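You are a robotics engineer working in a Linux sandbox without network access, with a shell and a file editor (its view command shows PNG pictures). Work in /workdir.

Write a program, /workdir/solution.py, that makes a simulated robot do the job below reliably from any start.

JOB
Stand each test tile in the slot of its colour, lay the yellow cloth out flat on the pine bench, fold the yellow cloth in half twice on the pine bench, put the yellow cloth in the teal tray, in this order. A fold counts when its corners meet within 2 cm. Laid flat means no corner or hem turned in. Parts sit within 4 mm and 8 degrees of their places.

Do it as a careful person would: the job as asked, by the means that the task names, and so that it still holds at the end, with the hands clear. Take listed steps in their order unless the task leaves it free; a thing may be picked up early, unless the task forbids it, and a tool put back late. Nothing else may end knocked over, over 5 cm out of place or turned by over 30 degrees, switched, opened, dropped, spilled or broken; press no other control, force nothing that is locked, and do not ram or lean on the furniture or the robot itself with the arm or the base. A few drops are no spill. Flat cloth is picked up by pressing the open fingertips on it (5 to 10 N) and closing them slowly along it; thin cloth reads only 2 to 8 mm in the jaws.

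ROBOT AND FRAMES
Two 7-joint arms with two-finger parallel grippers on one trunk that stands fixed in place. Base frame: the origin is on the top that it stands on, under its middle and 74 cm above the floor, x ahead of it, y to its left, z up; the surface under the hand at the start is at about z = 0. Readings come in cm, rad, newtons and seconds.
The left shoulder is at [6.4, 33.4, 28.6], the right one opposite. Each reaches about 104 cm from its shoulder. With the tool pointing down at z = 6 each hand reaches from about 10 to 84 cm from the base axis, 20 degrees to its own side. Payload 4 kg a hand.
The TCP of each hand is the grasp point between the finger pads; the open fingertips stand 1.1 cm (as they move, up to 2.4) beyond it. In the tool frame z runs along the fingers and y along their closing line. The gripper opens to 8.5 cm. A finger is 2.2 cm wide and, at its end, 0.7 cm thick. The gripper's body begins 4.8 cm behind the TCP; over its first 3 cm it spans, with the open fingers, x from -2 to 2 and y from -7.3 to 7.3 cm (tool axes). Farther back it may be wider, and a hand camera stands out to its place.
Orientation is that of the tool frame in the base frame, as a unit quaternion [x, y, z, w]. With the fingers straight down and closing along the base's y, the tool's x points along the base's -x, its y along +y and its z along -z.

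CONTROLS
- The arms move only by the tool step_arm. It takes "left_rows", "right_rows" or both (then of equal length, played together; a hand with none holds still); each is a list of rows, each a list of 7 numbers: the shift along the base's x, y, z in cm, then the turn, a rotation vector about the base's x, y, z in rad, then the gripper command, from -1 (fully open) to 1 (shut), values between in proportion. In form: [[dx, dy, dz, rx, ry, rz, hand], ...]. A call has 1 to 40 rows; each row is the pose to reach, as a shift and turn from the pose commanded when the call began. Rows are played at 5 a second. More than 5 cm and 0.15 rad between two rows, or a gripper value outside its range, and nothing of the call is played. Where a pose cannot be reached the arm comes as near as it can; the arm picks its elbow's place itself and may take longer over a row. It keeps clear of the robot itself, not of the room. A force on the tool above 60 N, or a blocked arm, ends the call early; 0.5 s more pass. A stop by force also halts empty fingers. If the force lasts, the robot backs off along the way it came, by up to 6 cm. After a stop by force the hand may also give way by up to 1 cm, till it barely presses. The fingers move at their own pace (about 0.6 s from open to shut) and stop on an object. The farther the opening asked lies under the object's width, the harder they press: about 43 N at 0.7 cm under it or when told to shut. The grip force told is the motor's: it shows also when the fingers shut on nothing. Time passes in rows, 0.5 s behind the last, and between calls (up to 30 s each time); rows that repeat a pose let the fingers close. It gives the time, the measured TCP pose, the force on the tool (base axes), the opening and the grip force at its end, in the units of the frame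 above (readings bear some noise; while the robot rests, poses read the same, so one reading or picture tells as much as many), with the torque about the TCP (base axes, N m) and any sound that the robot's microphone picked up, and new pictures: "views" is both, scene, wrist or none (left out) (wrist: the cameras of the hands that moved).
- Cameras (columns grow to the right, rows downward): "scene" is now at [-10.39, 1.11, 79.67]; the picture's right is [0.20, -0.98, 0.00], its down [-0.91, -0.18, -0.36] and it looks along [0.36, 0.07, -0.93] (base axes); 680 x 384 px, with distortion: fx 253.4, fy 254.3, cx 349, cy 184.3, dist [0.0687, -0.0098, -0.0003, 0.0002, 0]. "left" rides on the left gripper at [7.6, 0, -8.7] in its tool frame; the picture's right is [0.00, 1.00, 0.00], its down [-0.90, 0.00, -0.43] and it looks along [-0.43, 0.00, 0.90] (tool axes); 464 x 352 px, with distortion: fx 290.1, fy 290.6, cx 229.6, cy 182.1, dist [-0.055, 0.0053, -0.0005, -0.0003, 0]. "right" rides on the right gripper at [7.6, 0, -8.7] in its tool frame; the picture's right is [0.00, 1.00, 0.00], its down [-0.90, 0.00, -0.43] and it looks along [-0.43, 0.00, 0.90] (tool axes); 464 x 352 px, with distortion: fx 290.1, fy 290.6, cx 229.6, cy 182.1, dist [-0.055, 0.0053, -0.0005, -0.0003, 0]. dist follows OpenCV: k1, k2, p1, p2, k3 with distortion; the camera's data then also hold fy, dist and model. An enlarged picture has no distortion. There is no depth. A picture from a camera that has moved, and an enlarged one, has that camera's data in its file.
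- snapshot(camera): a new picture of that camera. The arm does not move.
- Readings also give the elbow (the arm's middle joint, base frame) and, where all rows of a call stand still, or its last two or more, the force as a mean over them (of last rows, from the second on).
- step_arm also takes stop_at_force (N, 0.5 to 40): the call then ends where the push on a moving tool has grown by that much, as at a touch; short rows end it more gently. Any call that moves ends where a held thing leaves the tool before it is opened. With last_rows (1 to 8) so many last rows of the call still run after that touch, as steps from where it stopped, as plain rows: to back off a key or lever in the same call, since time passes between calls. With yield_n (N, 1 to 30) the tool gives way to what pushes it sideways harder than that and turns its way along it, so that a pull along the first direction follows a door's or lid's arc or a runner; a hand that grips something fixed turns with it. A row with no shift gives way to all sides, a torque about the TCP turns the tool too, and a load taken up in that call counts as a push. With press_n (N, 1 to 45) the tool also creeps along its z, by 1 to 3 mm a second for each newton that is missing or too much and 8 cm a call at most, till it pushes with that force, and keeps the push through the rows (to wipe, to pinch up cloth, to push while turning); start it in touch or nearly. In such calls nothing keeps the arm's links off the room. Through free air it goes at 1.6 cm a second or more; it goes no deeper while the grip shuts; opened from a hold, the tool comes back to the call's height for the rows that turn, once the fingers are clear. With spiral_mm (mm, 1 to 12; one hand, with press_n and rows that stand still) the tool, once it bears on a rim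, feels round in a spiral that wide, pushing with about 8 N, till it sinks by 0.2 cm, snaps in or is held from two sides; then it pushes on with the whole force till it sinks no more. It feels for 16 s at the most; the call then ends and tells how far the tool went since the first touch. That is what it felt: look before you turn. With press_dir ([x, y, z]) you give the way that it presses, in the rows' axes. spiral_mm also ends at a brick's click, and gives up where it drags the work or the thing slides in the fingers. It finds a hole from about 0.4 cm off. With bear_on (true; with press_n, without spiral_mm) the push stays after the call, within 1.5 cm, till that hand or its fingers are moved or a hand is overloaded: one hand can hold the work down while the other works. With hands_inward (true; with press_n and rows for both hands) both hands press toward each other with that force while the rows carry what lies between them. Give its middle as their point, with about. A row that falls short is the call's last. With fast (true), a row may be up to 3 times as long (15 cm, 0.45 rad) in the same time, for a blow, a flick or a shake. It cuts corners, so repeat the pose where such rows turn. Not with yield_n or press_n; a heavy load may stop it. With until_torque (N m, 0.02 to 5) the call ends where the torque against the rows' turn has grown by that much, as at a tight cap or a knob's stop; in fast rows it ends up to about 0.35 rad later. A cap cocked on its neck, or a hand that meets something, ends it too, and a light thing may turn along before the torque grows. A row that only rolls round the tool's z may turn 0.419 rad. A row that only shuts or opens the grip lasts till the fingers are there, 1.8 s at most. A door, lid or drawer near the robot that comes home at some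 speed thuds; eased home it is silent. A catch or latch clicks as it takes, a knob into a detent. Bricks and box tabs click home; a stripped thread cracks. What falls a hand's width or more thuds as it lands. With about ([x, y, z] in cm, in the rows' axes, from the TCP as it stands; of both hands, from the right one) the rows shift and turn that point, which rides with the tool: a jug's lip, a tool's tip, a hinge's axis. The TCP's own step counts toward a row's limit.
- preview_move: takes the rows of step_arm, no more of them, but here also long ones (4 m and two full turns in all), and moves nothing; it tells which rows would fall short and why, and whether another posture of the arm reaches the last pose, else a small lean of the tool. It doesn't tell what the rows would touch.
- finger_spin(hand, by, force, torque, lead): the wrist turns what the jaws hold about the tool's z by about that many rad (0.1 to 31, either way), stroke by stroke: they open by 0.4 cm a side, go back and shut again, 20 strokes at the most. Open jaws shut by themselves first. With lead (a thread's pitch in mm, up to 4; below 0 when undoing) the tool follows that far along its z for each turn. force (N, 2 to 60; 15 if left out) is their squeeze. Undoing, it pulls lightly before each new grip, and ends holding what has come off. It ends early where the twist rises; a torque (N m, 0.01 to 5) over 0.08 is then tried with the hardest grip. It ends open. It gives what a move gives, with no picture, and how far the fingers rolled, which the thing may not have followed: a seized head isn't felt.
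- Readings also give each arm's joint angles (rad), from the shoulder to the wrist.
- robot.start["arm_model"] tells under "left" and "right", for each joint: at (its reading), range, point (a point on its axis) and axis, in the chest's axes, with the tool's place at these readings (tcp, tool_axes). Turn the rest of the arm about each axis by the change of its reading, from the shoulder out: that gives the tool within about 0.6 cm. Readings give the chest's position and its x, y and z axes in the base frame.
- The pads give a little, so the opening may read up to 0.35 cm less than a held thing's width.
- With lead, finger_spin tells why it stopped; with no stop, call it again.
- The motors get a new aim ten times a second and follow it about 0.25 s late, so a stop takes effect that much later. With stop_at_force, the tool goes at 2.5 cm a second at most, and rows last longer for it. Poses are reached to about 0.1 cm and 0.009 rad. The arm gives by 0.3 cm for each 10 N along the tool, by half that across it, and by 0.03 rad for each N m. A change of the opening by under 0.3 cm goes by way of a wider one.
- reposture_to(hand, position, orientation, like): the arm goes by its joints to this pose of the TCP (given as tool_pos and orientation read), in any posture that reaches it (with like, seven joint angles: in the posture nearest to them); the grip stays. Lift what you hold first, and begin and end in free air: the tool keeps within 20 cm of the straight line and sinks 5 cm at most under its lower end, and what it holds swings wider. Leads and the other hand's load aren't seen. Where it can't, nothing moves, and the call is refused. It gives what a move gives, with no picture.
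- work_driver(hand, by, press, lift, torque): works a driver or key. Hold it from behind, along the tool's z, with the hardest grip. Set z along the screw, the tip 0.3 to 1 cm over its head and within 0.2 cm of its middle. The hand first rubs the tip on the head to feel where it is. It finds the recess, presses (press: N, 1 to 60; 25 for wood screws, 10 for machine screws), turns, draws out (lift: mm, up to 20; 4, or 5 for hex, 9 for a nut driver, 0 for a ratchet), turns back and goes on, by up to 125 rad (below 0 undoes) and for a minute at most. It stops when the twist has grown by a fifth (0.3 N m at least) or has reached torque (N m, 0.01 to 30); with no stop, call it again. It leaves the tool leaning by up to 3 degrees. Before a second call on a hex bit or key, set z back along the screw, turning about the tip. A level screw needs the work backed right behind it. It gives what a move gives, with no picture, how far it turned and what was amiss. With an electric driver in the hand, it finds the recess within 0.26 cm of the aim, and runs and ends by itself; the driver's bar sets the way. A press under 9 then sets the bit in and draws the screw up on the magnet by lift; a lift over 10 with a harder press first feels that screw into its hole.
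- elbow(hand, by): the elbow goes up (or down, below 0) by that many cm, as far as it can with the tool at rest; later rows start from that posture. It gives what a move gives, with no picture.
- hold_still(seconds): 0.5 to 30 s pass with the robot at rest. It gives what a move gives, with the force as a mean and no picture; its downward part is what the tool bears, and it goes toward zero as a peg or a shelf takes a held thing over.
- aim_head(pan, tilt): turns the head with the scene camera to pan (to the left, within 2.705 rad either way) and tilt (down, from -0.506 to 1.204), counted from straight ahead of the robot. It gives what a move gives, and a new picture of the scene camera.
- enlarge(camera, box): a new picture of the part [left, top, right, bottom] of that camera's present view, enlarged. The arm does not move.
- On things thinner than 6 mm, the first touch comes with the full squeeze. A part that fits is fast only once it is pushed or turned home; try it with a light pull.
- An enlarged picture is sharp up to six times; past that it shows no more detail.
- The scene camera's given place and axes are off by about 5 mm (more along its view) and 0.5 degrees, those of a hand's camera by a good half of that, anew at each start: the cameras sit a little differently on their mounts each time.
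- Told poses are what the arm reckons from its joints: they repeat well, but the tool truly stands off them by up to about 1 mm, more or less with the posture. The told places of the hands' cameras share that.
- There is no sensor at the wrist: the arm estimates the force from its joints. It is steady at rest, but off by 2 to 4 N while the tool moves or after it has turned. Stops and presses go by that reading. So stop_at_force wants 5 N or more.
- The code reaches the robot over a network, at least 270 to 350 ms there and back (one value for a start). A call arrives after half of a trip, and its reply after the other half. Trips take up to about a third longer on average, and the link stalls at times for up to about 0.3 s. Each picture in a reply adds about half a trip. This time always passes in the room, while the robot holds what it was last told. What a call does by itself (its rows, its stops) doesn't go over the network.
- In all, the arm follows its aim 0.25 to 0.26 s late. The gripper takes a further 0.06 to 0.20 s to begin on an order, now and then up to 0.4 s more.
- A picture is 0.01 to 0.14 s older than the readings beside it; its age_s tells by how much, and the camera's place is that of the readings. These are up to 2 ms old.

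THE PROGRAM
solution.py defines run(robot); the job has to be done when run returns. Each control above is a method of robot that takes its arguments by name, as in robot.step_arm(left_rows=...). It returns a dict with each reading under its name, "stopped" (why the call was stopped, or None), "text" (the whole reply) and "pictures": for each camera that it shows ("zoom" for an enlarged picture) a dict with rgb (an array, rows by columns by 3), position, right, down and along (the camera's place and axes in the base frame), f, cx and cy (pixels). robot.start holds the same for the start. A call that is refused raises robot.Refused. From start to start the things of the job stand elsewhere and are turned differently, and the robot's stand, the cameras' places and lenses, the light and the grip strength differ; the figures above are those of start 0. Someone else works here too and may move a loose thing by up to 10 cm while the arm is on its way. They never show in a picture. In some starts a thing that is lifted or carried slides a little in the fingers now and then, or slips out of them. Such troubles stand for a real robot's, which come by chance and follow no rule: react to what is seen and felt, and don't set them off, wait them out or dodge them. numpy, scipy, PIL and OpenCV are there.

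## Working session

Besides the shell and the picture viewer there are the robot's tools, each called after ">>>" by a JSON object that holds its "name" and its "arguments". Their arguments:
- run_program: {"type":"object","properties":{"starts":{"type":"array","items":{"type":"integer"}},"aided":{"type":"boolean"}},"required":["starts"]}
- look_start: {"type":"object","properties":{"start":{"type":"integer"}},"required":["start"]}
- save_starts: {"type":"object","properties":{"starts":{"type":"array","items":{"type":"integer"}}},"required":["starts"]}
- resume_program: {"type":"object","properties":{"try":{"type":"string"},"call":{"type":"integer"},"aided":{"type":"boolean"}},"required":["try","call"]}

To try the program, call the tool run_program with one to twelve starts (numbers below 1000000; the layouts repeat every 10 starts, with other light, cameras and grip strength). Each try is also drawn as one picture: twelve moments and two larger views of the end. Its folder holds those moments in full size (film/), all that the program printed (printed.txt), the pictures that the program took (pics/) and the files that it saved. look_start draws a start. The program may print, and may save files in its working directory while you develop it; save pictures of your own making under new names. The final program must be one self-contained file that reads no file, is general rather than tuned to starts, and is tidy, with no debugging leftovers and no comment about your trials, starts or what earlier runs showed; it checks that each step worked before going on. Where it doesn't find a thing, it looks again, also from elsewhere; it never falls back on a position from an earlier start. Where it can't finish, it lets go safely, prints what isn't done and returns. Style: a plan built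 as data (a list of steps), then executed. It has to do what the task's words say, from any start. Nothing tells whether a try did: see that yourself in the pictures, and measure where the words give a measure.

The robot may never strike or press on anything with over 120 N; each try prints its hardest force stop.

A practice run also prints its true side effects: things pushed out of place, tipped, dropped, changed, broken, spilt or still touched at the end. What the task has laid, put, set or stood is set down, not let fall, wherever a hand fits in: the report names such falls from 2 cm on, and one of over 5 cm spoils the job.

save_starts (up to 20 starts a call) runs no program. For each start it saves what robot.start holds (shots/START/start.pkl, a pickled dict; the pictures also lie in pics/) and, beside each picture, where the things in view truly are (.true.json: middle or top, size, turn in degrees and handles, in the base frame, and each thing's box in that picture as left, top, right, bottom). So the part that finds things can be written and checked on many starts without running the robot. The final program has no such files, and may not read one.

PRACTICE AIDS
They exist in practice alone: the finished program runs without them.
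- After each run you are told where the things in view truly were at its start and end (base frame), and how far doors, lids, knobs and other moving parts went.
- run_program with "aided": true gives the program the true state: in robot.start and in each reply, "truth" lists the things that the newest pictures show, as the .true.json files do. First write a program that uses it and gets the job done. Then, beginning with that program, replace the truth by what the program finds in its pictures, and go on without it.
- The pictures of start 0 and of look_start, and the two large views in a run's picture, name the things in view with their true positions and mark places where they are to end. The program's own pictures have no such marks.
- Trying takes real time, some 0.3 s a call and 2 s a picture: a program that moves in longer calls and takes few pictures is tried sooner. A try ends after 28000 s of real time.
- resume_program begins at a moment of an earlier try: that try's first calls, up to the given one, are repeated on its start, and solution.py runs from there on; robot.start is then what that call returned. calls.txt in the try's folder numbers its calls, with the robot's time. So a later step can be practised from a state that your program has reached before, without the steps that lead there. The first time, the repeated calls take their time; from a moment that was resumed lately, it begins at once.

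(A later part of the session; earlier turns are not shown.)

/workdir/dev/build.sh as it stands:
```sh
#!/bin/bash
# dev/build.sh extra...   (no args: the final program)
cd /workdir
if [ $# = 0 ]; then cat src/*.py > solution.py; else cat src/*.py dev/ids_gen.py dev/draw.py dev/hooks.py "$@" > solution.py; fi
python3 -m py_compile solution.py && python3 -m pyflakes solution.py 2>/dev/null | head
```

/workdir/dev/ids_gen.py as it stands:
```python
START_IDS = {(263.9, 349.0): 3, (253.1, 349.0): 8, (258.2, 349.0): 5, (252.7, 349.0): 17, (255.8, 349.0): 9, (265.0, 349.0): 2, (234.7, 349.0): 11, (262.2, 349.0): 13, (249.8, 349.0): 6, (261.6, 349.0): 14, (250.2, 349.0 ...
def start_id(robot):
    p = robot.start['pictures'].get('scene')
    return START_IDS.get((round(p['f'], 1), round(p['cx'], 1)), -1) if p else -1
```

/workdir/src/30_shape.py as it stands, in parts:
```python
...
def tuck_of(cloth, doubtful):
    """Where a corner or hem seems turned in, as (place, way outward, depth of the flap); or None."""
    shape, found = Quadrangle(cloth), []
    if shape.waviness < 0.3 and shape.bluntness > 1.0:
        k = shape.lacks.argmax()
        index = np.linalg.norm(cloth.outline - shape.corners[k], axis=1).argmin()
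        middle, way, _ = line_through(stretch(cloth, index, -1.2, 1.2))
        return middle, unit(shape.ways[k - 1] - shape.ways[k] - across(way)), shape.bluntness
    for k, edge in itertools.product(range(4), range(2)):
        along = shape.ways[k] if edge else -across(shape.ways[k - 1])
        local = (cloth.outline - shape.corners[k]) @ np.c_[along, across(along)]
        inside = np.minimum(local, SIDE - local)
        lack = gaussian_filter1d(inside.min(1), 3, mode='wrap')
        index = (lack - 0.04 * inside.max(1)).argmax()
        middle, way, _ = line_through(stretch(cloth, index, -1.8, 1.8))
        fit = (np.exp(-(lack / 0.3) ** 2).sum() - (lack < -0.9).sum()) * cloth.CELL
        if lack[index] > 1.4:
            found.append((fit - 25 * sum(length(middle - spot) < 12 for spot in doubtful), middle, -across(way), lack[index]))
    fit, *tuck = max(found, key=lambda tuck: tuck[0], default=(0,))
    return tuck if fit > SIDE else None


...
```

View /workdir/tmp/m.png

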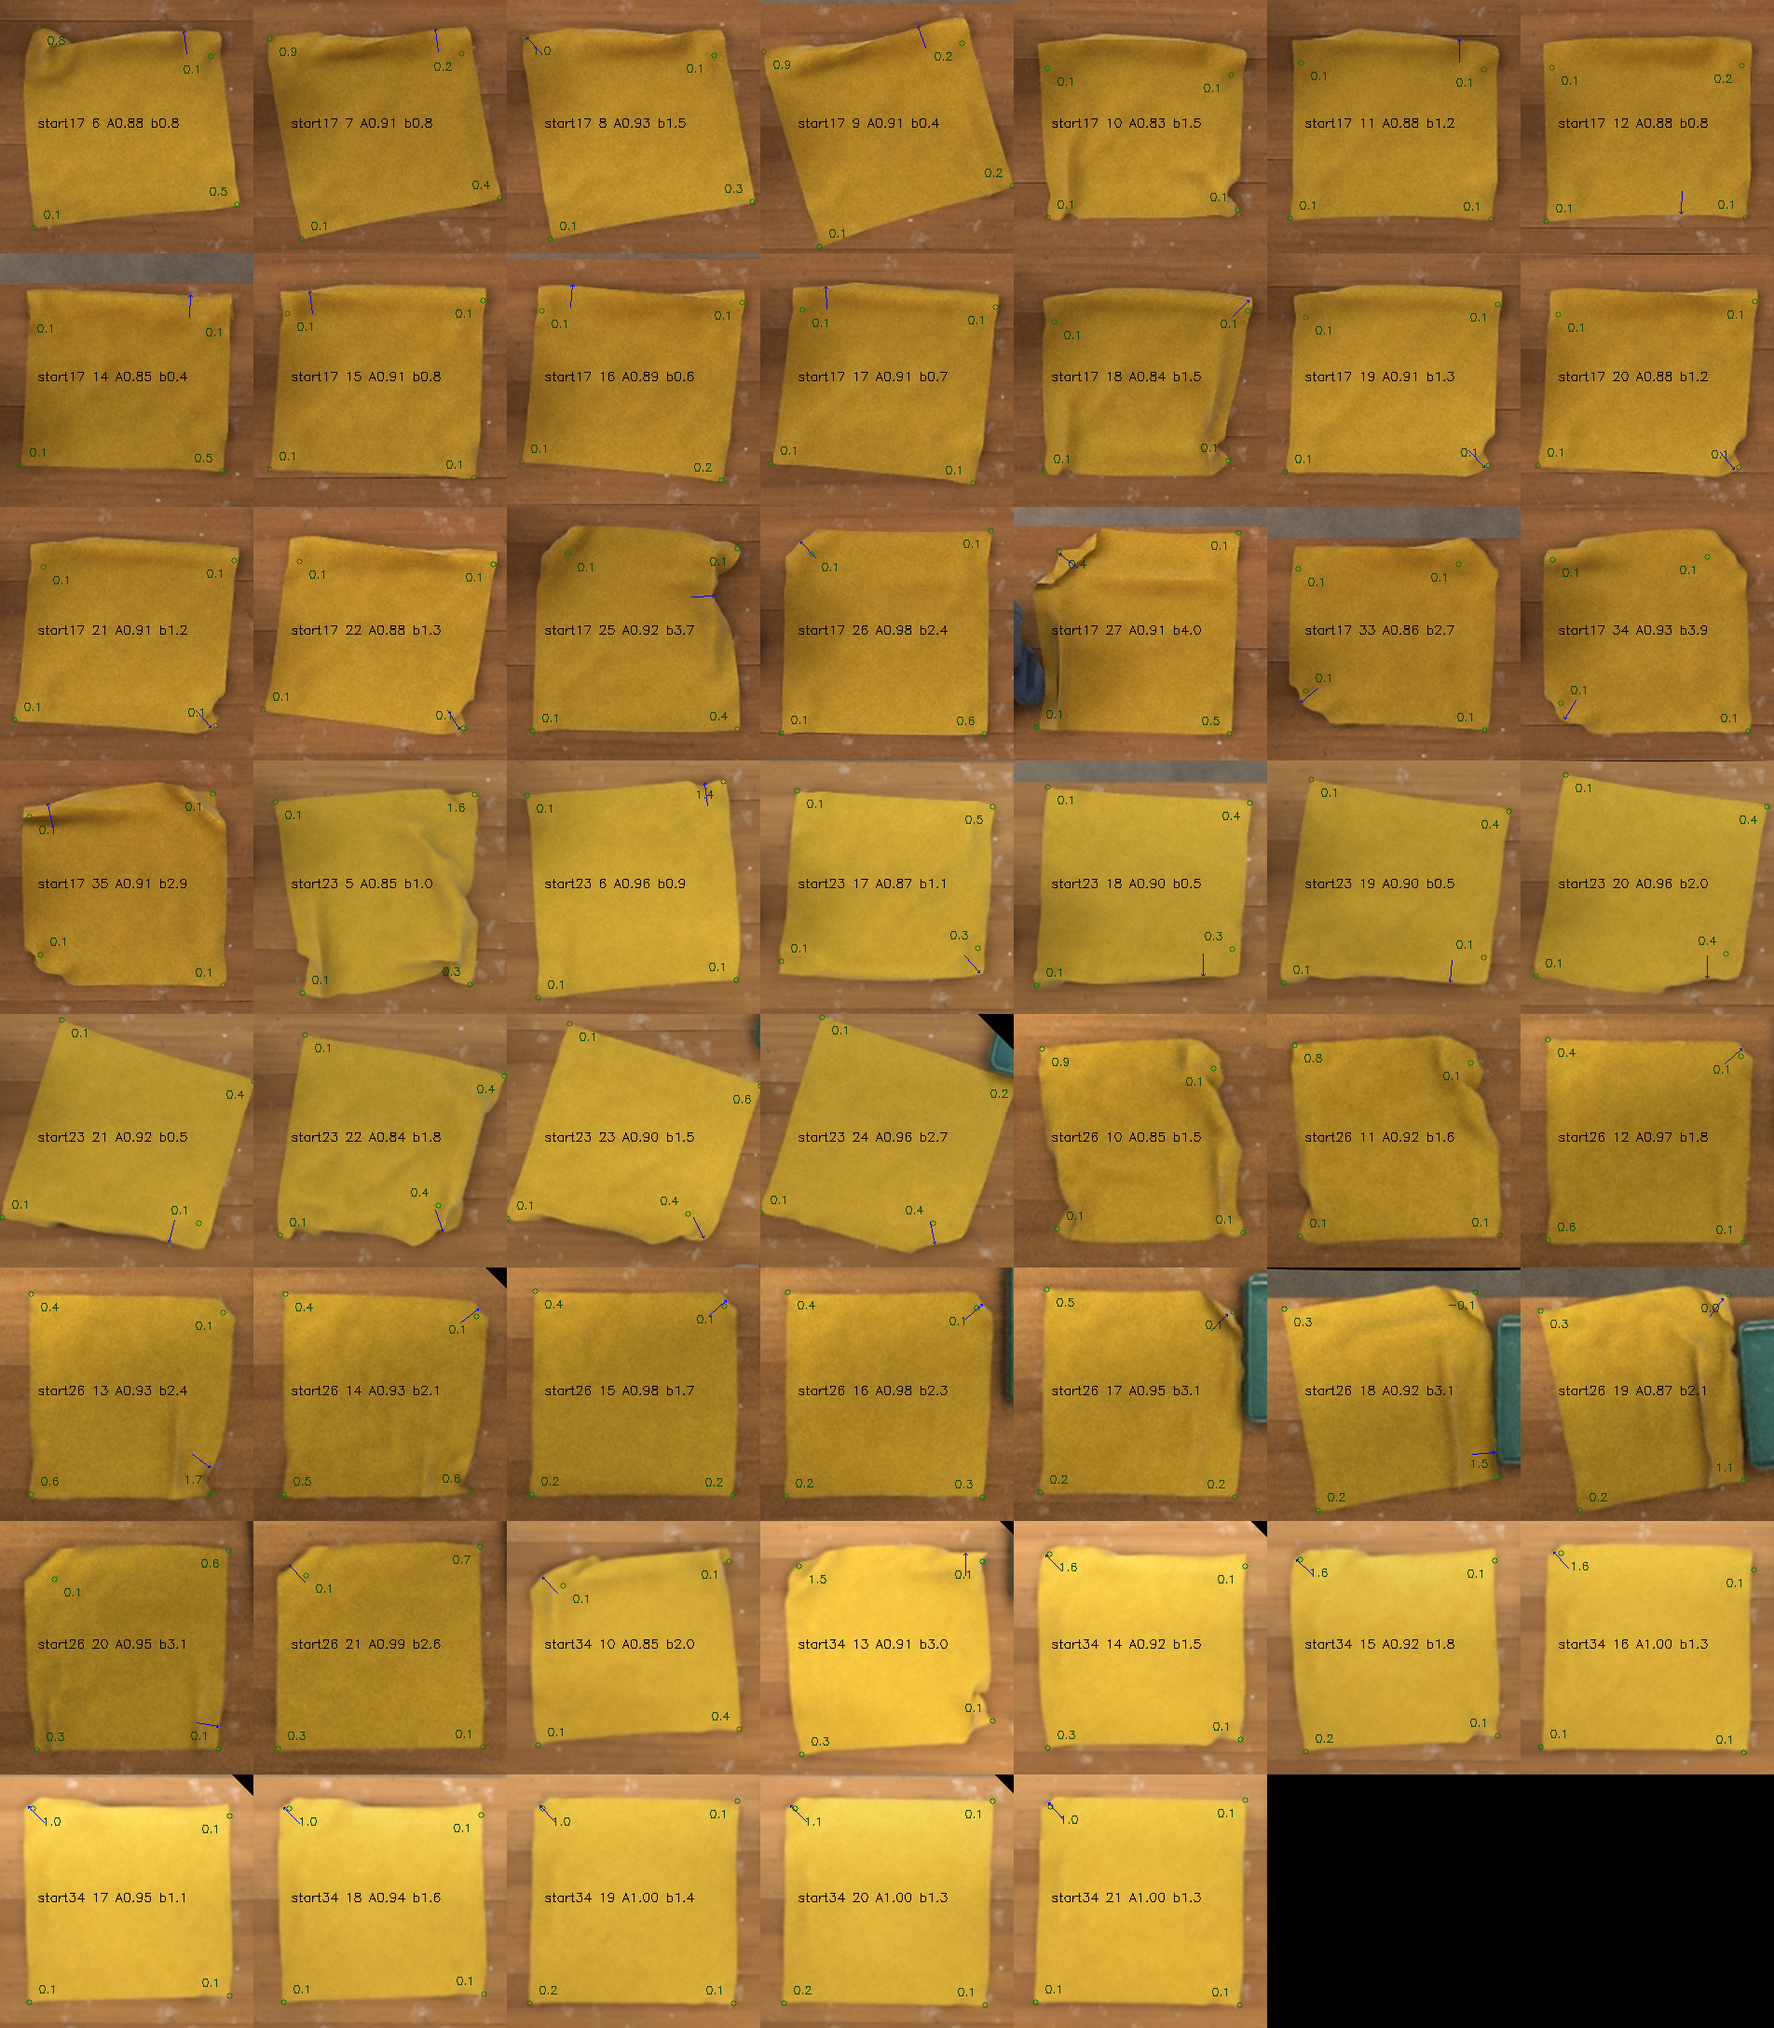

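```bash
cd /workdir; sed -i 's/    if shape.waviness < 0.3 and shape.bluntness > 1.0:/    if shape.waviness < 0.3 and shape.bluntness > (0.9 if cloth.area > 0.945 * SIDE ** 2 else 1.7):/' src/30_shape.py; dev/build.sh dev/x1.py; python3 - <<'E'
import re
s=open('/workdir/solution.py').read(); print(len(s.split('\n')))
E
```

```text
1708
```

>>> {"name": "run_program", "arguments": {"starts": [36,37,38,39,40,41,42,43,44,45,46,47], "aided": true}}

```text
start 36: the program ran to its end; ended at 93 s after 30 calls; force stops 0; side effects: cr green on the floor; picture: runs/039_start36/film.png
truly, at the start (base frame, cm): curing rest middle [41.9, -60.8, 2.3], turned 88.0 degrees; green test tile middle [38.6, -73.7, 3.9], turned 88.0 degrees; red test tile middle [49.8, -74.1, 3.9], turned 88.0 degrees; cream test tile middle [33.0, -73.5, 3.9], turned 88.0 degrees; blue test tile middle [44.2, -73.9, 3.9], turned 88.0 degrees; yellow cloth middle [23.9, -14.1, 1.7], its own corners [[25.1, -12.3, 1.4], [36.3, -14.5, 0.9], [19.9, -20.1, 0.1], [12.4, -9.5, 0.1]], 28% lying open; pine bench top [17.0, -24.2, 0.0], turned -90.0 degrees; linen tray top [45.5, -18.0, 0.4], turned 90.0 degrees; curing leaflet middle [13.5, -63.6, 13.3], turned 87.0 degrees; teal tray middle [45.5, -18.0, 1.3], turned 90.0 degrees; blue work shorts middle [40.1, 16.9, 3.4], its own corners (two of the hem, then the upper outer ends) [[44.7, 15.9, 0.1], [43.8, 28.8, 0.1], [33.4, 28.7, 0.6], [30.8, 13.9, 0.2]], the middle of its top edge [38.1, 24.5, 0.1], 18% lying open; curing board middle [41.7, -66.8, 0.5], turned 88.0 degrees
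truly, at the end (base frame, cm): curing rest middle [41.9, -60.8, 2.3], turned 88.0 degrees; green test tile middle [85.7, -56.2, -73.2], turned 50.0 degrees; red test tile middle [49.8, -74.1, 3.9], turned 88.0 degrees; cream test tile middle [33.0, -73.5, 3.9], turned 88.0 degrees; blue test tile middle [44.2, -73.9, 3.9], turned 88.0 degrees; yellow cloth middle [23.9, -14.1, 1.7], its own corners [[25.1, -12.3, 1.4], [36.3, -14.5, 0.9], [19.9, -20.1, 0.1], [12.4, -9.5, 0.1]], 28% lying open; pine bench top [17.0, -24.2, 0.0], turned -90.0 degrees; linen tray top [45.5, -18.0, 0.4], turned 90.0 degrees; blue work shorts middle [40.1, 16.9, 3.4], its own corners (two of the hem, then the upper outer ends) [[44.7, 15.9, 0.1], [43.8, 28.8, 0.1], [33.4, 28.7, 0.6], [30.8, 13.9, 0.2]], the middle of its top edge [38.1, 24.5, 0.1], 18% lying open; folded blue shorts middle [33.9, 59.5, 2.4], turned 91.0 degrees; folded blue shorts middle [34.7, 59.8, 0.8], turned 89.0 degrees; curing board middle [41.7, -66.8, 0.5], turned 88.0 degrees; curing leaflet middle [8.8, -62.5, 13.3], turned 79.0 degrees
Could not stand the green tile in its slot: the green tile is not to be seen.
Not done: stand the green tile in its slot; stand the red tile in its slot; stand the cream tile in its slot; stand the blue tile in its slot; free the cloth from the tray; slide the tray aside; lay the cloth out flat; fold the cloth in half; fold the cloth in half again; slide the tray back; put the cloth in the tray.

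start 37: the program ran to its end; ended at 695 s after 219 calls; force stops 0; side effects: none; picture: runs/039_start37/film.png
truly, at the start (base frame, cm): curing rest middle [39.8, -63.8, 2.3], turned 96.0 degrees; green test tile middle [38.4, -77.0, 3.9], turned 96.0 degrees; red test tile middle [49.5, -75.8, 3.9], turned 96.0 degrees; cream test tile middle [32.8, -77.5, 3.9], turned 96.0 degrees; blue test tile middle [43.9, -76.4, 3.9], turned 96.0 degrees; yellow cloth middle [23.9, -14.1, 1.7], its own corners [[25.1, -12.3, 1.4], [36.3, -14.5, 0.9], [19.9, -20.1, 0.1], [12.4, -9.5, 0.1]], 28% lying open; pine bench top [17.0, -24.2, 0.0], turned -90.0 degrees; linen tray top [46.8, -17.4, 0.4], turned 92.0 degrees; curing leaflet middle [7.5, -63.2, 13.3], turned 80.0 degrees; curing board middle [40.4, -69.7, 0.5], turned 96.0 degrees; teal tray middle [46.8, -17.4, 1.3], turned 92.0 degrees; blue work shorts middle [40.1, 16.9, 3.4], its own corners (two of the hem, then the upper outer ends) [[44.7, 15.9, 0.1], [43.8, 28.8, 0.1], [33.4, 28.7, 0.6], [30.8, 13.9, 0.2]], the middle of its top edge [38.1, 24.5, 0.1], 18% lying open
truly, at the end (base frame, cm): curing rest middle [39.8, -63.8, 2.3], turned 96.0 degrees; red test tile middle [49.5, -75.8, 3.9], turned 96.0 degrees; yellow cloth middle [32.2, -13.4, 0.2], its own corners [[45.0, 1.1, 0.1], [46.5, -26.0, 0.1], [19.0, -27.5, 0.1], [21.1, -0.2, 0.2]], 95% lying open; pine bench top [17.0, -24.2, 0.0], turned -90.0 degrees; linen tray top [48.0, -43.5, 0.4], turned 90.0 degrees; blue work shorts middle [40.3, 17.0, 3.3], its own corners (two of the hem, then the upper outer ends) [[44.7, 15.9, 0.1], [43.8, 28.8, 0.1], [33.4, 28.7, 0.6], [30.8, 13.9, 0.2]], the middle of its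 top edge [38.1, 24.5, 0.1], 18% lying open; teal tray middle [48.0, -43.5, 1.3], turned 90.0 degrees; curing leaflet middle [7.5, -63.2, 13.3], turned 80.0 degrees; curing board middle [40.4, -69.7, 0.5], turned 96.0 degrees
Could not put the cloth in the tray: the fingers do not get hold of the folded cloth.
Could not lay the cloth out flat: time cap.
Not done: lay the cloth out flat; fold the cloth in half; fold the cloth in half again; slide the tray back; put the cloth in the tray.

start 38: the program ran to its end; ended at 697 s after 204 calls; force stops 0; side effects: none; picture: runs/039_start38/film.png
truly, at the start (base frame, cm): curing rest middle [38.5, -77.0, 2.3], turned 88.0 degrees; red test tile middle [46.5, -90.3, 3.9], turned 88.0 degrees; cream test tile middle [29.7, -89.8, 3.9], turned 88.0 degrees; blue test tile middle [40.9, -90.1, 3.9], turned 88.0 degrees; yellow cloth middle [23.9, -29.1, 1.7], its own corners [[25.1, -27.3, 1.4], [36.5, -29.5, 0.9], [19.9, -35.1, 0.1], [12.4, -24.5, 0.1]], 28% lying open; pine bench top [17.0, -39.2, 0.0], turned -90.0 degrees; linen tray top [45.9, -34.2, 0.4], turned 93.0 degrees; curing leaflet middle [3.4, -68.5, 13.3], turned 105.0 degrees; blue work shorts middle [40.1, 1.9, 3.4], its own corners (two of the hem, then the upper outer ends) [[44.7, 0.9, 0.1], [43.8, 13.8, 0.1], [33.4, 13.7, 0.6], [30.8, -1.1, 0.2]], the middle of its top edge [38.1, 9.5, 0.1], 18% lying open; teal tray middle [45.9, -34.2, 1.3], turned 93.0 degrees
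truly, at the end (base frame, cm): curing rest middle [38.5, -77.0, 2.3], turned 88.0 degrees; red test tile middle [46.5, -90.3, 3.9], turned 88.0 degrees; blue test tile middle [40.9, -90.1, 3.9], turned 88.0 degrees; yellow cloth middle [28.3, -29.0, 1.0], its own corners [[19.5, -38.7, 0.1], [27.0, -24.4, 1.0], [24.1, -26.1, 0.1], [40.8, -37.1, 0.3]], 41% lying open; pine bench top [17.0, -39.2, 0.0], turned -90.0 degrees; linen tray top [45.4, -58.3, 0.4], turned 90.0 degrees; blue work shorts middle [40.3, 2.0, 3.3], its own corners (two of the hem, then the upper outer ends) [[44.7, 0.9, 0.1], [43.8, 13.8, 0.1], [33.4, 13.7, 0.6], [30.8, -1.1, 0.2]], the middle of its top edge [38.1, 9.5, 0.1], 18% lying open; curing leaflet middle [3.4, -68.5, 13.3], turned 105.0 degrees; teal tray middle [45.4, -58.3, 1.3], turned 90.0 degrees
Could not fold the cloth in half again: the cloth does not lie square.
Could not lay the cloth out flat: time cap.
Not done: lay the cloth out flat; fold the cloth in half; fold the cloth in half again; slide the tray back; put the cloth in the tray.

start 39: the program ran to its end; ended at 136 s after 50 calls; force stops 0; side effects: none; picture: runs/039_start39/film.png
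truly, at the start (base frame, cm): curing rest middle [38.6, -63.2, 2.3], turned 84.0 degrees; green test tile middle [34.4, -75.8, 3.9], turned 84.0 degrees; red test tile middle [45.5, -77.1, 3.9], turned 84.0 degrees; cream test tile middle [28.8, -75.2, 3.9], turned 84.0 degrees; blue test tile middle [39.9, -76.4, 3.9], turned 84.0 degrees; yellow cloth middle [23.9, -14.1, 1.7], its own corners [[25.1, -12.3, 1.4], [36.3, -14.5, 0.9], [19.9, -20.1, 0.1], [12.4, -9.5, 0.1]], 28% lying open; pine bench top [17.0, -24.2, 0.0], turned -90.0 degrees; linen tray top [46.8, -18.6, 0.4], turned 92.0 degrees; curing leaflet middle [1.6, -63.5, 13.3], turned 71.0 degrees; teal tray middle [46.8, -18.6, 1.3], turned 92.0 degrees; curing board middle [37.9, -69.2, 0.5], turned 84.0 degrees; blue work shorts middle [40.1, 16.9, 3.4], its own corners (two of the hem, then the upper outer ends) [[44.7, 15.9, 0.1], [43.8, 28.8, 0.1], [33.4, 28.7, 0.6], [30.8, 13.9, 0.2]], the middle of its top edge [38.1, 24.5, 0.1], 18% lying open
truly, at the end (base frame, cm): curing rest middle [38.6, -63.2, 2.3], turned 84.0 degrees; green test tile middle [45.4, -63.9, 5.1], turned 83.0 degrees; red test tile middle [40.9, -63.4, 5.1], turned 83.0 degrees; cream test tile middle [28.8, -75.2, 3.9], turned 84.0 degrees; blue test tile middle [39.9, -76.4, 3.9], turned 84.0 degrees; yellow cloth middle [23.9, -14.1, 1.7], its own corners [[25.1, -12.3, 1.4], [36.3, -14.5, 0.9], [19.9, -20.1, 0.1], [12.4, -9.5, 0.1]], 28% lying open; pine bench top [17.0, -24.2, 0.0], turned -90.0 degrees; linen tray top [46.8, -18.6, 0.4], turned 92.0 degrees; curing leaflet middle [1.6, -63.5, 13.3], turned 71.0 degrees; blue work shorts middle [40.1, 16.9, 3.4], its own corners (two of the hem, then the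 upper outer ends) [[44.7, 15.9, 0.1], [43.8, 28.8, 0.1], [33.4, 28.7, 0.6], [30.8, 13.9, 0.2]], the middle of its top edge [38.1, 24.5, 0.1], 18% lying open; curing board middle [37.9, -69.2, 0.5], turned 84.0 degrees; folded blue shorts middle [33.9, 59.5, 2.4], turned 91.0 degrees; folded blue shorts middle [34.7, 59.8, 0.8], turned 89.0 degrees
Could not stand the cream tile in its slot: the cream tile does not go into its slot.
Not done: stand the cream tile in its slot; stand the blue tile in its slot; free the cloth from the tray; slide the tray aside; lay the cloth out flat; fold the cloth in half; fold the cloth in half again; slide the tray back; put the cloth in the tray.

start 40: the program ran to its end; ended at 691 s after 208 calls; force stops 0; side effects: none; picture: runs/039_start40/film.png
truly, at the start (base frame, cm): curing rest middle [38.8, -63.7, 2.3], turned 99.0 degrees; green test tile middle [38.0, -77.0, 3.9], turned 99.0 degrees; red test tile middle [49.1, -75.3, 3.9], turned 99.0 degrees; cream test tile middle [32.5, -77.9, 3.9], turned 99.0 degrees; blue test tile middle [43.6, -76.2, 3.9], turned 99.0 degrees; yellow cloth middle [23.9, -14.1, 1.7], its own corners [[25.1, -12.3, 1.4], [36.3, -14.5, 0.9], [19.9, -20.1, 0.1], [12.4, -9.5, 0.1]], 28% lying open; pine bench top [17.0, -24.2, 0.0], turned -90.0 degrees; linen tray top [46.9, -17.4, 0.4], turned 89.0 degrees; curing leaflet middle [3.8, -61.2, 13.3], turned 95.0 degrees; teal tray middle [46.9, -17.4, 1.3], turned 89.0 degrees; blue work shorts middle [40.1, 16.9, 3.4], its own corners (two of the hem, then the upper outer ends) [[44.7, 15.9, 0.1], [43.8, 28.8, 0.1], [33.4, 28.7, 0.6], [30.8, 13.9, 0.2]], the middle of its top edge [38.1, 24.5, 0.1], 18%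 lying open; curing board middle [39.7, -69.7, 0.5], turned 99.0 degrees
truly, at the end (base frame, cm): curing rest middle [38.8, -63.7, 2.3], turned 99.0 degrees; green test tile middle [38.0, -77.0, 3.9], turned 99.0 degrees; red test tile middle [49.1, -75.3, 3.9], turned 99.0 degrees; cream test tile middle [32.5, -77.9, 3.9], turned 99.0 degrees; blue test tile middle [43.6, -76.2, 3.9], turned 99.0 degrees; yellow cloth middle [40.7, -11.6, 0.3], its own corners [[25.8, -7.6, 0.1], [46.9, -25.0, 0.1], [47.1, -24.9, 0.3], [27.7, -7.2, 0.2]], 51% lying open; pine bench top [17.0, -24.2, 0.0], turned -90.0 degrees; linen tray top [46.9, -43.2, 0.4], turned 90.0 degrees; blue work shorts middle [40.4, 17.0, 3.3], its own corners (two of the hem, then the upper outer ends) [[44.7, 15.9, 0.1], [43.8, 28.9, 0.1], [33.3, 28.7, 0.6], [30.8, 13.9, 0.2]], the middle of its top edge [38.1, 24.5, 0.1], 18% lying open; teal tray middle [46.9, -43.2, 1.3], turned 90.0 degrees
Could not fold the cloth in half again: the cloth does not lie square.
Could not fold the cloth in half: time cap.
Not done: fold the cloth in half; fold the cloth in half again; slide the tray back; put the cloth in the tray.

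start 41: the program ran to its end; ended at 438 s after 127 calls; force stops 0; side effects: none; picture: runs/039_start41/film.png
truly, at the start (base frame, cm): curing rest middle [37.5, -77.3, 2.3], turned 85.0 degrees; red test tile middle [44.6, -91.0, 3.9], turned 85.0 degrees; cream test tile middle [27.9, -89.4, 3.9], turned 85.0 degrees; blue test tile middle [39.1, -90.5, 3.9], turned 85.0 degrees; yellow cloth middle [23.9, -29.1, 1.7], its own corners [[25.1, -27.3, 1.4], [36.3, -29.5, 0.9], [19.9, -35.1, 0.1], [12.4, -24.5, 0.1]], 28% lying open; pine bench top [17.0, -39.2, 0.0], turned -90.0 degrees; linen tray top [46.8, -30.9, 0.4], turned 93.0 degrees; curing leaflet middle [9.1, -81.9, 13.3], turned 91.0 degrees; blue work shorts middle [40.1, 1.9, 3.4], its own corners (two of the hem, then the upper outer ends) [[44.7, 0.9, 0.1], [43.8, 13.8, 0.1], [33.4, 13.7, 0.6], [30.8, -1.1, 0.2]], the middle of its top edge [38.1, 9.5, 0.1], 18% lying open; teal tray middle [46.8, -30.9, 1.3], turned 93.0 degrees
truly, at the end (base frame, cm): green test tile middle [33.5, -90.0, 3.9], turned 85.0 degrees; cream test tile middle [27.9, -89.4, 3.9], turned 85.0 degrees; yellow cloth middle [46.5, -31.9, 0.8], its own corners [[39.9, -38.9, 0.7], [40.4, -37.7, 0.6], [40.5, -37.8, 0.5], [40.4, -38.6, 0.8]], 28% lying open; pine bench top [17.0, -39.2, 0.0], turned -90.0 degrees; linen tray top [48.0, -31.5, 0.4], turned 90.0 degrees; blue work shorts middle [40.3, 2.0, 3.3], its own corners (two of the hem, then the upper outer ends) [[44.7, 0.9, 0.1], [43.8, 13.8, 0.1], [33.4, 13.7, 0.6], [30.8, -1.1, 0.2]], the middle of its top edge [38.1, 9.5, 0.1], 18% lying open; folded blue shorts middle [33.9, 44.5, 2.4], turned 91.0 degrees; folded blue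 shorts middle [34.7, 44.8, 0.8], turned 89.0 degrees; teal tray middle [48.0, -31.5, 1.3], turned 90.0 degrees
The job is done.

start 42: the program ran to its end; ended at 689 s after 223 calls; force stops 0; side effects: none; picture: runs/039_start42/film.png
truly, at the start (base frame, cm): curing rest middle [41.4, -61.9, 2.3], turned 82.0 degrees; green test tile middle [36.8, -74.4, 3.9], turned 82.0 degrees; red test tile middle [47.8, -76.0, 3.9], turned 82.0 degrees; cream test tile middle [31.2, -73.6, 3.9], turned 82.0 degrees; blue test tile middle [42.3, -75.2, 3.9], turned 82.0 degrees; yellow cloth middle [23.9, -14.1, 1.7], its own corners [[25.1, -12.3, 1.4], [36.3, -14.5, 0.9], [19.9, -20.1, 0.1], [12.4, -9.5, 0.1]], 28% lying open; pine bench top [17.0, -24.2, 0.0], turned -90.0 degrees; linen tray top [45.5, -18.0, 0.4], turned 90.0 degrees; curing leaflet middle [10.6, -63.7, 13.3], turned 100.0 degrees; curing board middle [40.5, -67.9, 0.5], turned 82.0 degrees; blue work shorts middle [40.1, 16.9, 3.4], its own corners (two of the hem, then the upper outer ends) [[44.7, 15.9, 0.1], [43.8, 28.8, 0.1], [33.4, 28.7, 0.6], [30.8, 13.9, 0.2]], the middle of its top edge [38.1, 24.5, 0.1], 18% lying open; teal tray middle [45.5, -18.0, 1.3], turned 90.0 degrees
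truly, at the end (base frame, cm): curing rest middle [41.4, -61.9, 2.3], turned 82.0 degrees; cream test tile middle [31.2, -73.6, 3.9], turned 82.0 degrees; yellow cloth middle [40.0, -14.1, 0.3], its own corners [[27.1, -27.7, 0.8], [29.1, -3.0, 0.1], [53.9, -1.1, 0.1], [53.4, -26.9, 0.7]], 92% lying open; pine bench top [17.0, -24.2, 0.0], turned -90.0 degrees; linen tray top [45.6, -42.0, 0.4], turned 90.0 degrees; teal tray middle [45.6, -42.0, 1.3], turned 90.0 degrees; blue work shorts middle [40.4, 17.0, 3.3], its own corners (two of the hem, then the upper outer ends) [[44.7, 15.9, 0.1], [43.8, 28.9, 0.1], [33.4, 28.7, 0.6], [30.8, 13.9, 0.2]], the middle of its top edge [38.1, 24.5, 0.1], 18% lying open; curing board middle [40.5, -67.9, 0.5], turned 82.0 degrees
Could not fold the cloth in half again: the cloth does not lie square.
Could not lay the cloth out flat: time cap.
Not done: lay the cloth out flat; fold the cloth in half; fold the cloth in half again; slide the tray back; put the cloth in the tray.

start 43: the program ran to its end; ended at 480 s after 147 calls; force stops 0; side effects: none; picture: runs/039_start43/film.png
truly, at the start (base frame, cm): curing rest middle [42.1, -60.9, 2.3], turned 88.0 degrees; green test tile middle [38.8, -73.8, 3.9], turned 88.0 degrees; red test tile middle [50.0, -74.2, 3.9], turned 88.0 degrees; cream test tile middle [33.2, -73.6, 3.9], turned 88.0 degrees; blue test tile middle [44.4, -74.0, 3.9], turned 88.0 degrees; yellow cloth middle [23.9, -14.1, 1.7], its own corners [[25.1, -12.3, 1.4], [36.3, -14.5, 0.9], [19.9, -20.1, 0.1], [12.4, -9.5, 0.1]], 28% lying open; pine bench top [17.0, -24.2, 0.0], turned -90.0 degrees; linen tray top [47.2, -14.5, 0.4], turned 89.0 degrees; curing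 leaflet middle [8.7, -62.9, 13.3], turned 109.0 degrees; teal tray middle [47.2, -14.5, 1.3], turned 89.0 degrees; blue work shorts middle [40.1, 16.9, 3.4], its own corners (two of the hem, then the upper outer ends) [[44.7, 15.9, 0.1], [43.8, 28.8, 0.1], [33.4, 28.7, 0.6], [30.8, 13.9, 0.2]], the middle of its top edge [38.1, 24.5, 0.1], 18% lying open; curing board middle [41.9, -66.9, 0.5], turned 88.0 degrees
truly, at the end (base frame, cm): curing rest middle [42.1, -60.9, 2.3], turned 88.0 degrees; cream test tile middle [33.2, -73.6, 3.9], turned 88.0 degrees; yellow cloth middle [47.7, -14.0, 0.7], its own corners [[41.1, -20.5, 0.5], [42.0, -20.4, 0.5], [41.7, -20.8, 0.9], [40.1, -19.2, 0.5]], 28% lying open; pine bench top [17.0, -24.2, 0.0], turned -90.0 degrees; linen tray top [48.7, -14.1, 0.4], turned 90.0 degrees; blue work shorts middle [40.4, 17.0, 3.3], its own corners (two of the hem, then the upper outer ends) [[44.7, 15.9, 0.1], [43.8, 28.9, 0.1], [33.4, 28.7, 0.6], [30.8, 13.9, 0.2]], the middle of its top edge [38.1, 24.5, 0.1], 18% lying open; folded blue shorts middle [33.9, 59.5, 2.4], turned 91.0 degrees; folded blue shorts middle [34.7, 59.8, 0.8], turned 89.0 degrees; teal tray middle [48.7, -14.1, 1.3], turned 90.0 degrees
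The job is done.

start 44: the program ran to its end; ended at 401 s after 120 calls; force stops 0; side effects: none; picture: runs/039_start44/film.png
truly, at the start (base frame, cm): curing rest middle [37.9, -75.8, 2.3], turned 92.0 degrees; green test tile middle [35.6, -88.8, 3.9], turned 92.0 degrees; red test tile middle [46.8, -88.4, 3.9], turned 92.0 degrees; cream test tile middle [30.0, -89.1, 3.9], turned 92.0 degrees; yellow cloth middle [23.9, -29.1, 1.7], its own corners [[25.1, -27.3, 1.4], [36.3, -29.6, 1.0], [19.9, -35.1, 0.1], [12.4, -24.5, 0.1]], 28% lying open; pine bench top [17.0, -39.2, 0.0], turned -90.0 degrees; linen tray top [45.7, -33.0, 0.4], turned 88.0 degrees; curing leaflet middle [5.8, -74.9, 13.3], turned 104.0 degrees; blue work shorts middle [40.1, 1.9, 3.4], its own corners (two of the hem, then the upper outer ends) [[44.7, 0.9, 0.1], [43.8, 13.8, 0.1], [33.4, 13.7, 0.6], [30.8, -1.1, 0.2]], the middle of its top edge [38.1, 9.5, 0.1], 18% lying open; curing board middle [38.1, -81.7, 0.5], turned 92.0 degrees
truly, at the end (base frame, cm): curing rest middle [37.9, -75.8, 2.3], turned 92.0 degrees; cream test tile middle [30.0, -89.1, 3.9], turned 92.0 degrees; yellow cloth middle [47.0, -33.2, 0.7], its own corners [[40.6, -40.0, 0.5], [40.9, -39.6, 0.6], [40.6, -39.8, 0.7], [41.1, -39.8, 0.5]], 26% lying open; pine bench top [17.0, -39.2, 0.0], turned -90.0 degrees; linen tray top [48.2, -32.7, 0.4], turned 90.0 degrees; blue work shorts middle [40.4, 2.0, 3.3], its own corners (two of the hem, then the upper outer ends) [[44.7, 0.9, 0.1], [43.8, 13.9, 0.1], [33.4, 13.7, 0.6], [30.8, -1.1, 0.2]], the middle of its top edge [38.1, 9.5, 0.1], 18% lying open; folded blue shorts middle [33.9, 44.5, 2.4], turned 91.0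 degrees; folded blue shorts middle [34.7, 44.8, 0.8], turned 89.0 degrees; teal tray middle [48.2, -32.7, 1.3], turned 90.0 degrees
The job is done.

start 45: the program ran to its end; ended at 696 s after 201 calls; force stops 0; side effects: none; picture: runs/039_start45/film.png
truly, at the start (base frame, cm): curing rest middle [42.7, -63.4, 2.3], turned 60.0 degrees; green test tile middle [33.7, -73.3, 3.9], turned 60.0 degrees; red test tile middle [43.4, -78.9, 3.9], turned 60.0 degrees; cream test tile middle [28.9, -70.4, 3.9], turned 60.0 degrees; blue test tile middle [38.5, -76.1, 3.9], turned 60.0 degrees; yellow cloth middle [23.9, -14.1, 1.7], its own corners [[25.1, -12.3, 1.4], [36.3, -14.5, 0.9], [19.9, -20.1, 0.1], [12.4, -9.5, 0.1]], 28% lying open; pine bench top [17.0, -24.2, 0.0], turned -90.0 degrees; linen tray top [45.5, -18.0, 0.4], turned 90.0 degrees; curing leaflet middle [9.7, -67.9, 13.3], turned 94.0 degrees; curing board middle [39.7, -68.6, 0.5], turned 60.0 degrees; teal tray middle [45.5, -18.0, 1.3], turned 90.0 degrees; blue work shorts middle [40.1, 16.9, 3.4], its own corners (two of the hem, then the upper outer ends) [[44.7, 15.9, 0.1], [43.8, 28.8, 0.1], [33.4, 28.7, 0.6], [30.8, 13.9, 0.2]], the middle of its top edge [38.1, 24.5, 0.1], 18% lying open
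truly, at the end (base frame, cm): curing rest middle [42.7, -63.4, 2.3], turned 60.0 degrees; green test tile middle [33.7, -73.3, 3.9], turned 60.0 degrees; red test tile middle [43.4, -78.9, 3.9], turned 60.0 degrees; cream test tile middle [28.9, -70.4, 3.9], turned 60.0 degrees; blue test tile middle [38.5, -76.1, 3.9], turned 60.0 degrees; yellow cloth middle [47.0, -18.7, 0.7], its own corners [[40.7, -25.4, 0.8], [41.2, -25.3, 0.5], [40.5, -25.4, 0.6], [40.4, -25.1, 0.7]], 26% lying open; pine bench top [17.0, -24.2, 0.0], turned -90.0 degrees; linen tray top [47.9, -18.2, 0.4], turned 90.0 degrees; teal tray middle [47.9, -18.2, 1.3], turned 90.0 degrees; blue work shorts middle [40.5, 17.2, 3.2], its own corners (two of the hem, then the upper outer ends) [[44.7, 15.9, 0.1], [43.7, 29.1, 0.1], [33.3, 28.7, 0.6], [30.8, 13.9, 0.2]], the middle of its top edge [38.1, 24.6, 0.1], 18% lying open; curing board middle [39.7, -68.6, 0.5], turned 60.0 degrees
Could not put the cloth in the tray: time cap.
Not done: put the cloth in the tray.

start 46: the program ran to its end; ended at 675 s after 220 calls; force stops 0; side effects: none; picture: runs/039_start46/film.png
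truly, at the start (base frame, cm): curing rest middle [41.9, -60.8, 2.3], turned 88.0 degrees; green test tile middle [38.6, -73.7, 3.9], turned 88.0 degrees; red test tile middle [49.8, -74.1, 3.9], turned 88.0 degrees; cream test tile middle [33.0, -73.5, 3.9], turned 88.0 degrees; blue test tile middle [44.2, -73.9, 3.9], turned 88.0 degrees; yellow cloth middle [23.9, -14.1, 1.7], its own corners [[25.1, -12.3, 1.4], [36.3, -14.5, 0.9], [19.9, -20.1, 0.1], [12.4, -9.5, 0.1]], 28% lying open; pine bench top [17.0, -24.2, 0.0], turned -90.0 degrees; linen tray top [45.5, -18.0, 0.4], turned 90.0 degrees; curing leaflet middle [13.5, -63.6, 13.3], turned 87.0 degrees; curing board middle [41.7, -66.8, 0.5], turned 88.0 degrees; teal tray middle [45.5, -18.0, 1.3], turned 90.0 degrees; blue work shorts middle [40.1, 16.9, 3.4], its own corners (two of the hem, then the upper outer ends) [[44.7, 15.9, 0.1], [43.8, 28.8, 0.1], [33.4, 28.7, 0.6], [30.8, 13.9, 0.2]], the middle of its top edge [38.1, 24.5, 0.1], 18% lying open
truly, at the end (base frame, cm): curing rest middle [41.9, -60.8, 2.3], turned 88.0 degrees; green test tile middle [48.9, -60.9, 5.1], turned -92.0 degrees; red test tile middle [44.2, -60.8, 5.1], turned 88.0 degrees; cream test tile middle [39.6, -60.7, 5.1], turned 87.0 degrees; blue test tile middle [35.1, -60.6, 5.1], turned 88.0 degrees; yellow cloth middle [46.9, -19.5, 0.9], its own corners [[40.7, -26.7, 0.6], [40.9, -22.2, 0.6], [41.0, -26.1, 0.5], [40.5, -26.1, 1.0]], 27% lying open; pine bench top [17.0, -24.2, 0.0], turned -90.0 degrees; linen tray top [48.0, -19.1, 0.4], turned 90.0 degrees; blue work shorts middle [40.4, 17.0, 3.3], its own corners (two of the hem, then the upper outer ends) [[44.7, 15.9, 0.1], [43.8, 28.9, 0.1],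 [33.4, 28.7, 0.6], [30.8, 13.9, 0.2]], the middle of its top edge [38.1, 24.5, 0.1], 18% lying open; teal tray middle [48.0, -19.1, 1.3], turned 90.0 degrees; folded blue shorts middle [33.9, 59.5, 2.4], turned 91.0 degrees; folded blue shorts middle [34.7, 59.8, 0.8], turned 89.0 degrees
The job is done.

start 47: the program ran to its end; ended at 570 s after 172 calls; force stops 0; side effects: none; picture: runs/039_start47/film.png
truly, at the start (base frame, cm): curing rest middle [39.8, -63.8, 2.3], turned 96.0 degrees; green test tile middle [38.4, -77.0, 3.9], turned 96.0 degrees; red test tile middle [49.5, -75.8, 3.9], turned 96.0 degrees; cream test tile middle [32.8, -77.6, 3.9], turned 96.0 degrees; blue test tile middle [43.9, -76.4, 3.9], turned 96.0 degrees; yellow cloth middle [23.9, -14.1, 1.7], its own corners [[25.1, -12.3, 1.4], [36.3, -14.5, 0.9], [19.9, -20.1, 0.1], [12.4, -9.5, 0.1]], 28% lying open; pine bench top [17.0, -24.2, 0.0], turned -90.0 degrees; linen tray top [46.8, -17.4, 0.4], turned 92.0 degrees; curing leaflet middle [7.5, -63.2, 13.3], turned 80.0 degrees; teal tray middle [46.8, -17.4, 1.3], turned 92.0 degrees; blue work shorts middle [40.1, 16.9, 3.4], its own corners (two of the hem, then the upper outer ends) [[44.7, 15.9, 0.1], [43.8, 28.8, 0.1], [33.4, 28.7, 0.6], [30.8, 13.9, 0.2]], the middle of its top edge [38.1, 24.5, 0.1], 18% lying open; curing board middle [40.4, -69.7, 0.5], turned 96.0 degrees
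truly, at the end (base frame, cm): curing rest middle [39.8, -63.8, 2.3], turned 96.0 degrees; cream test tile middle [32.8, -77.6, 3.9], turned 96.0 degrees; yellow cloth middle [46.6, -17.3, 0.7], its own corners [[40.1, -23.6, 0.5], [40.5, -23.9, 0.5], [40.2, -23.7, 1.5], [40.1, -23.9, 0.5]], 26% lying open; pine bench top [17.0, -24.2, 0.0], turned -90.0 degrees; linen tray top [47.7, -17.0, 0.4], turned 90.0 degrees; blue work shorts middle [40.3, 17.0, 3.3], its own corners (two of the hem, then the upper outer ends) [[44.7, 15.9, 0.1], [43.8, 28.9, 0.1], [33.3, 28.7, 0.6], [30.8, 13.9, 0.2]], the middle of its top edge [38.1, 24.5, 0.1], 18% lying open; folded blue shorts middle [33.9, 59.5, 2.4], turned 91.0 degrees; folded blue shorts middle [34.7, 59.8, 0.8], turned 89.0 degrees; teal tray middle [47.7, -17.0, 1.3], turned 90.0 degrees
The job is done.
```

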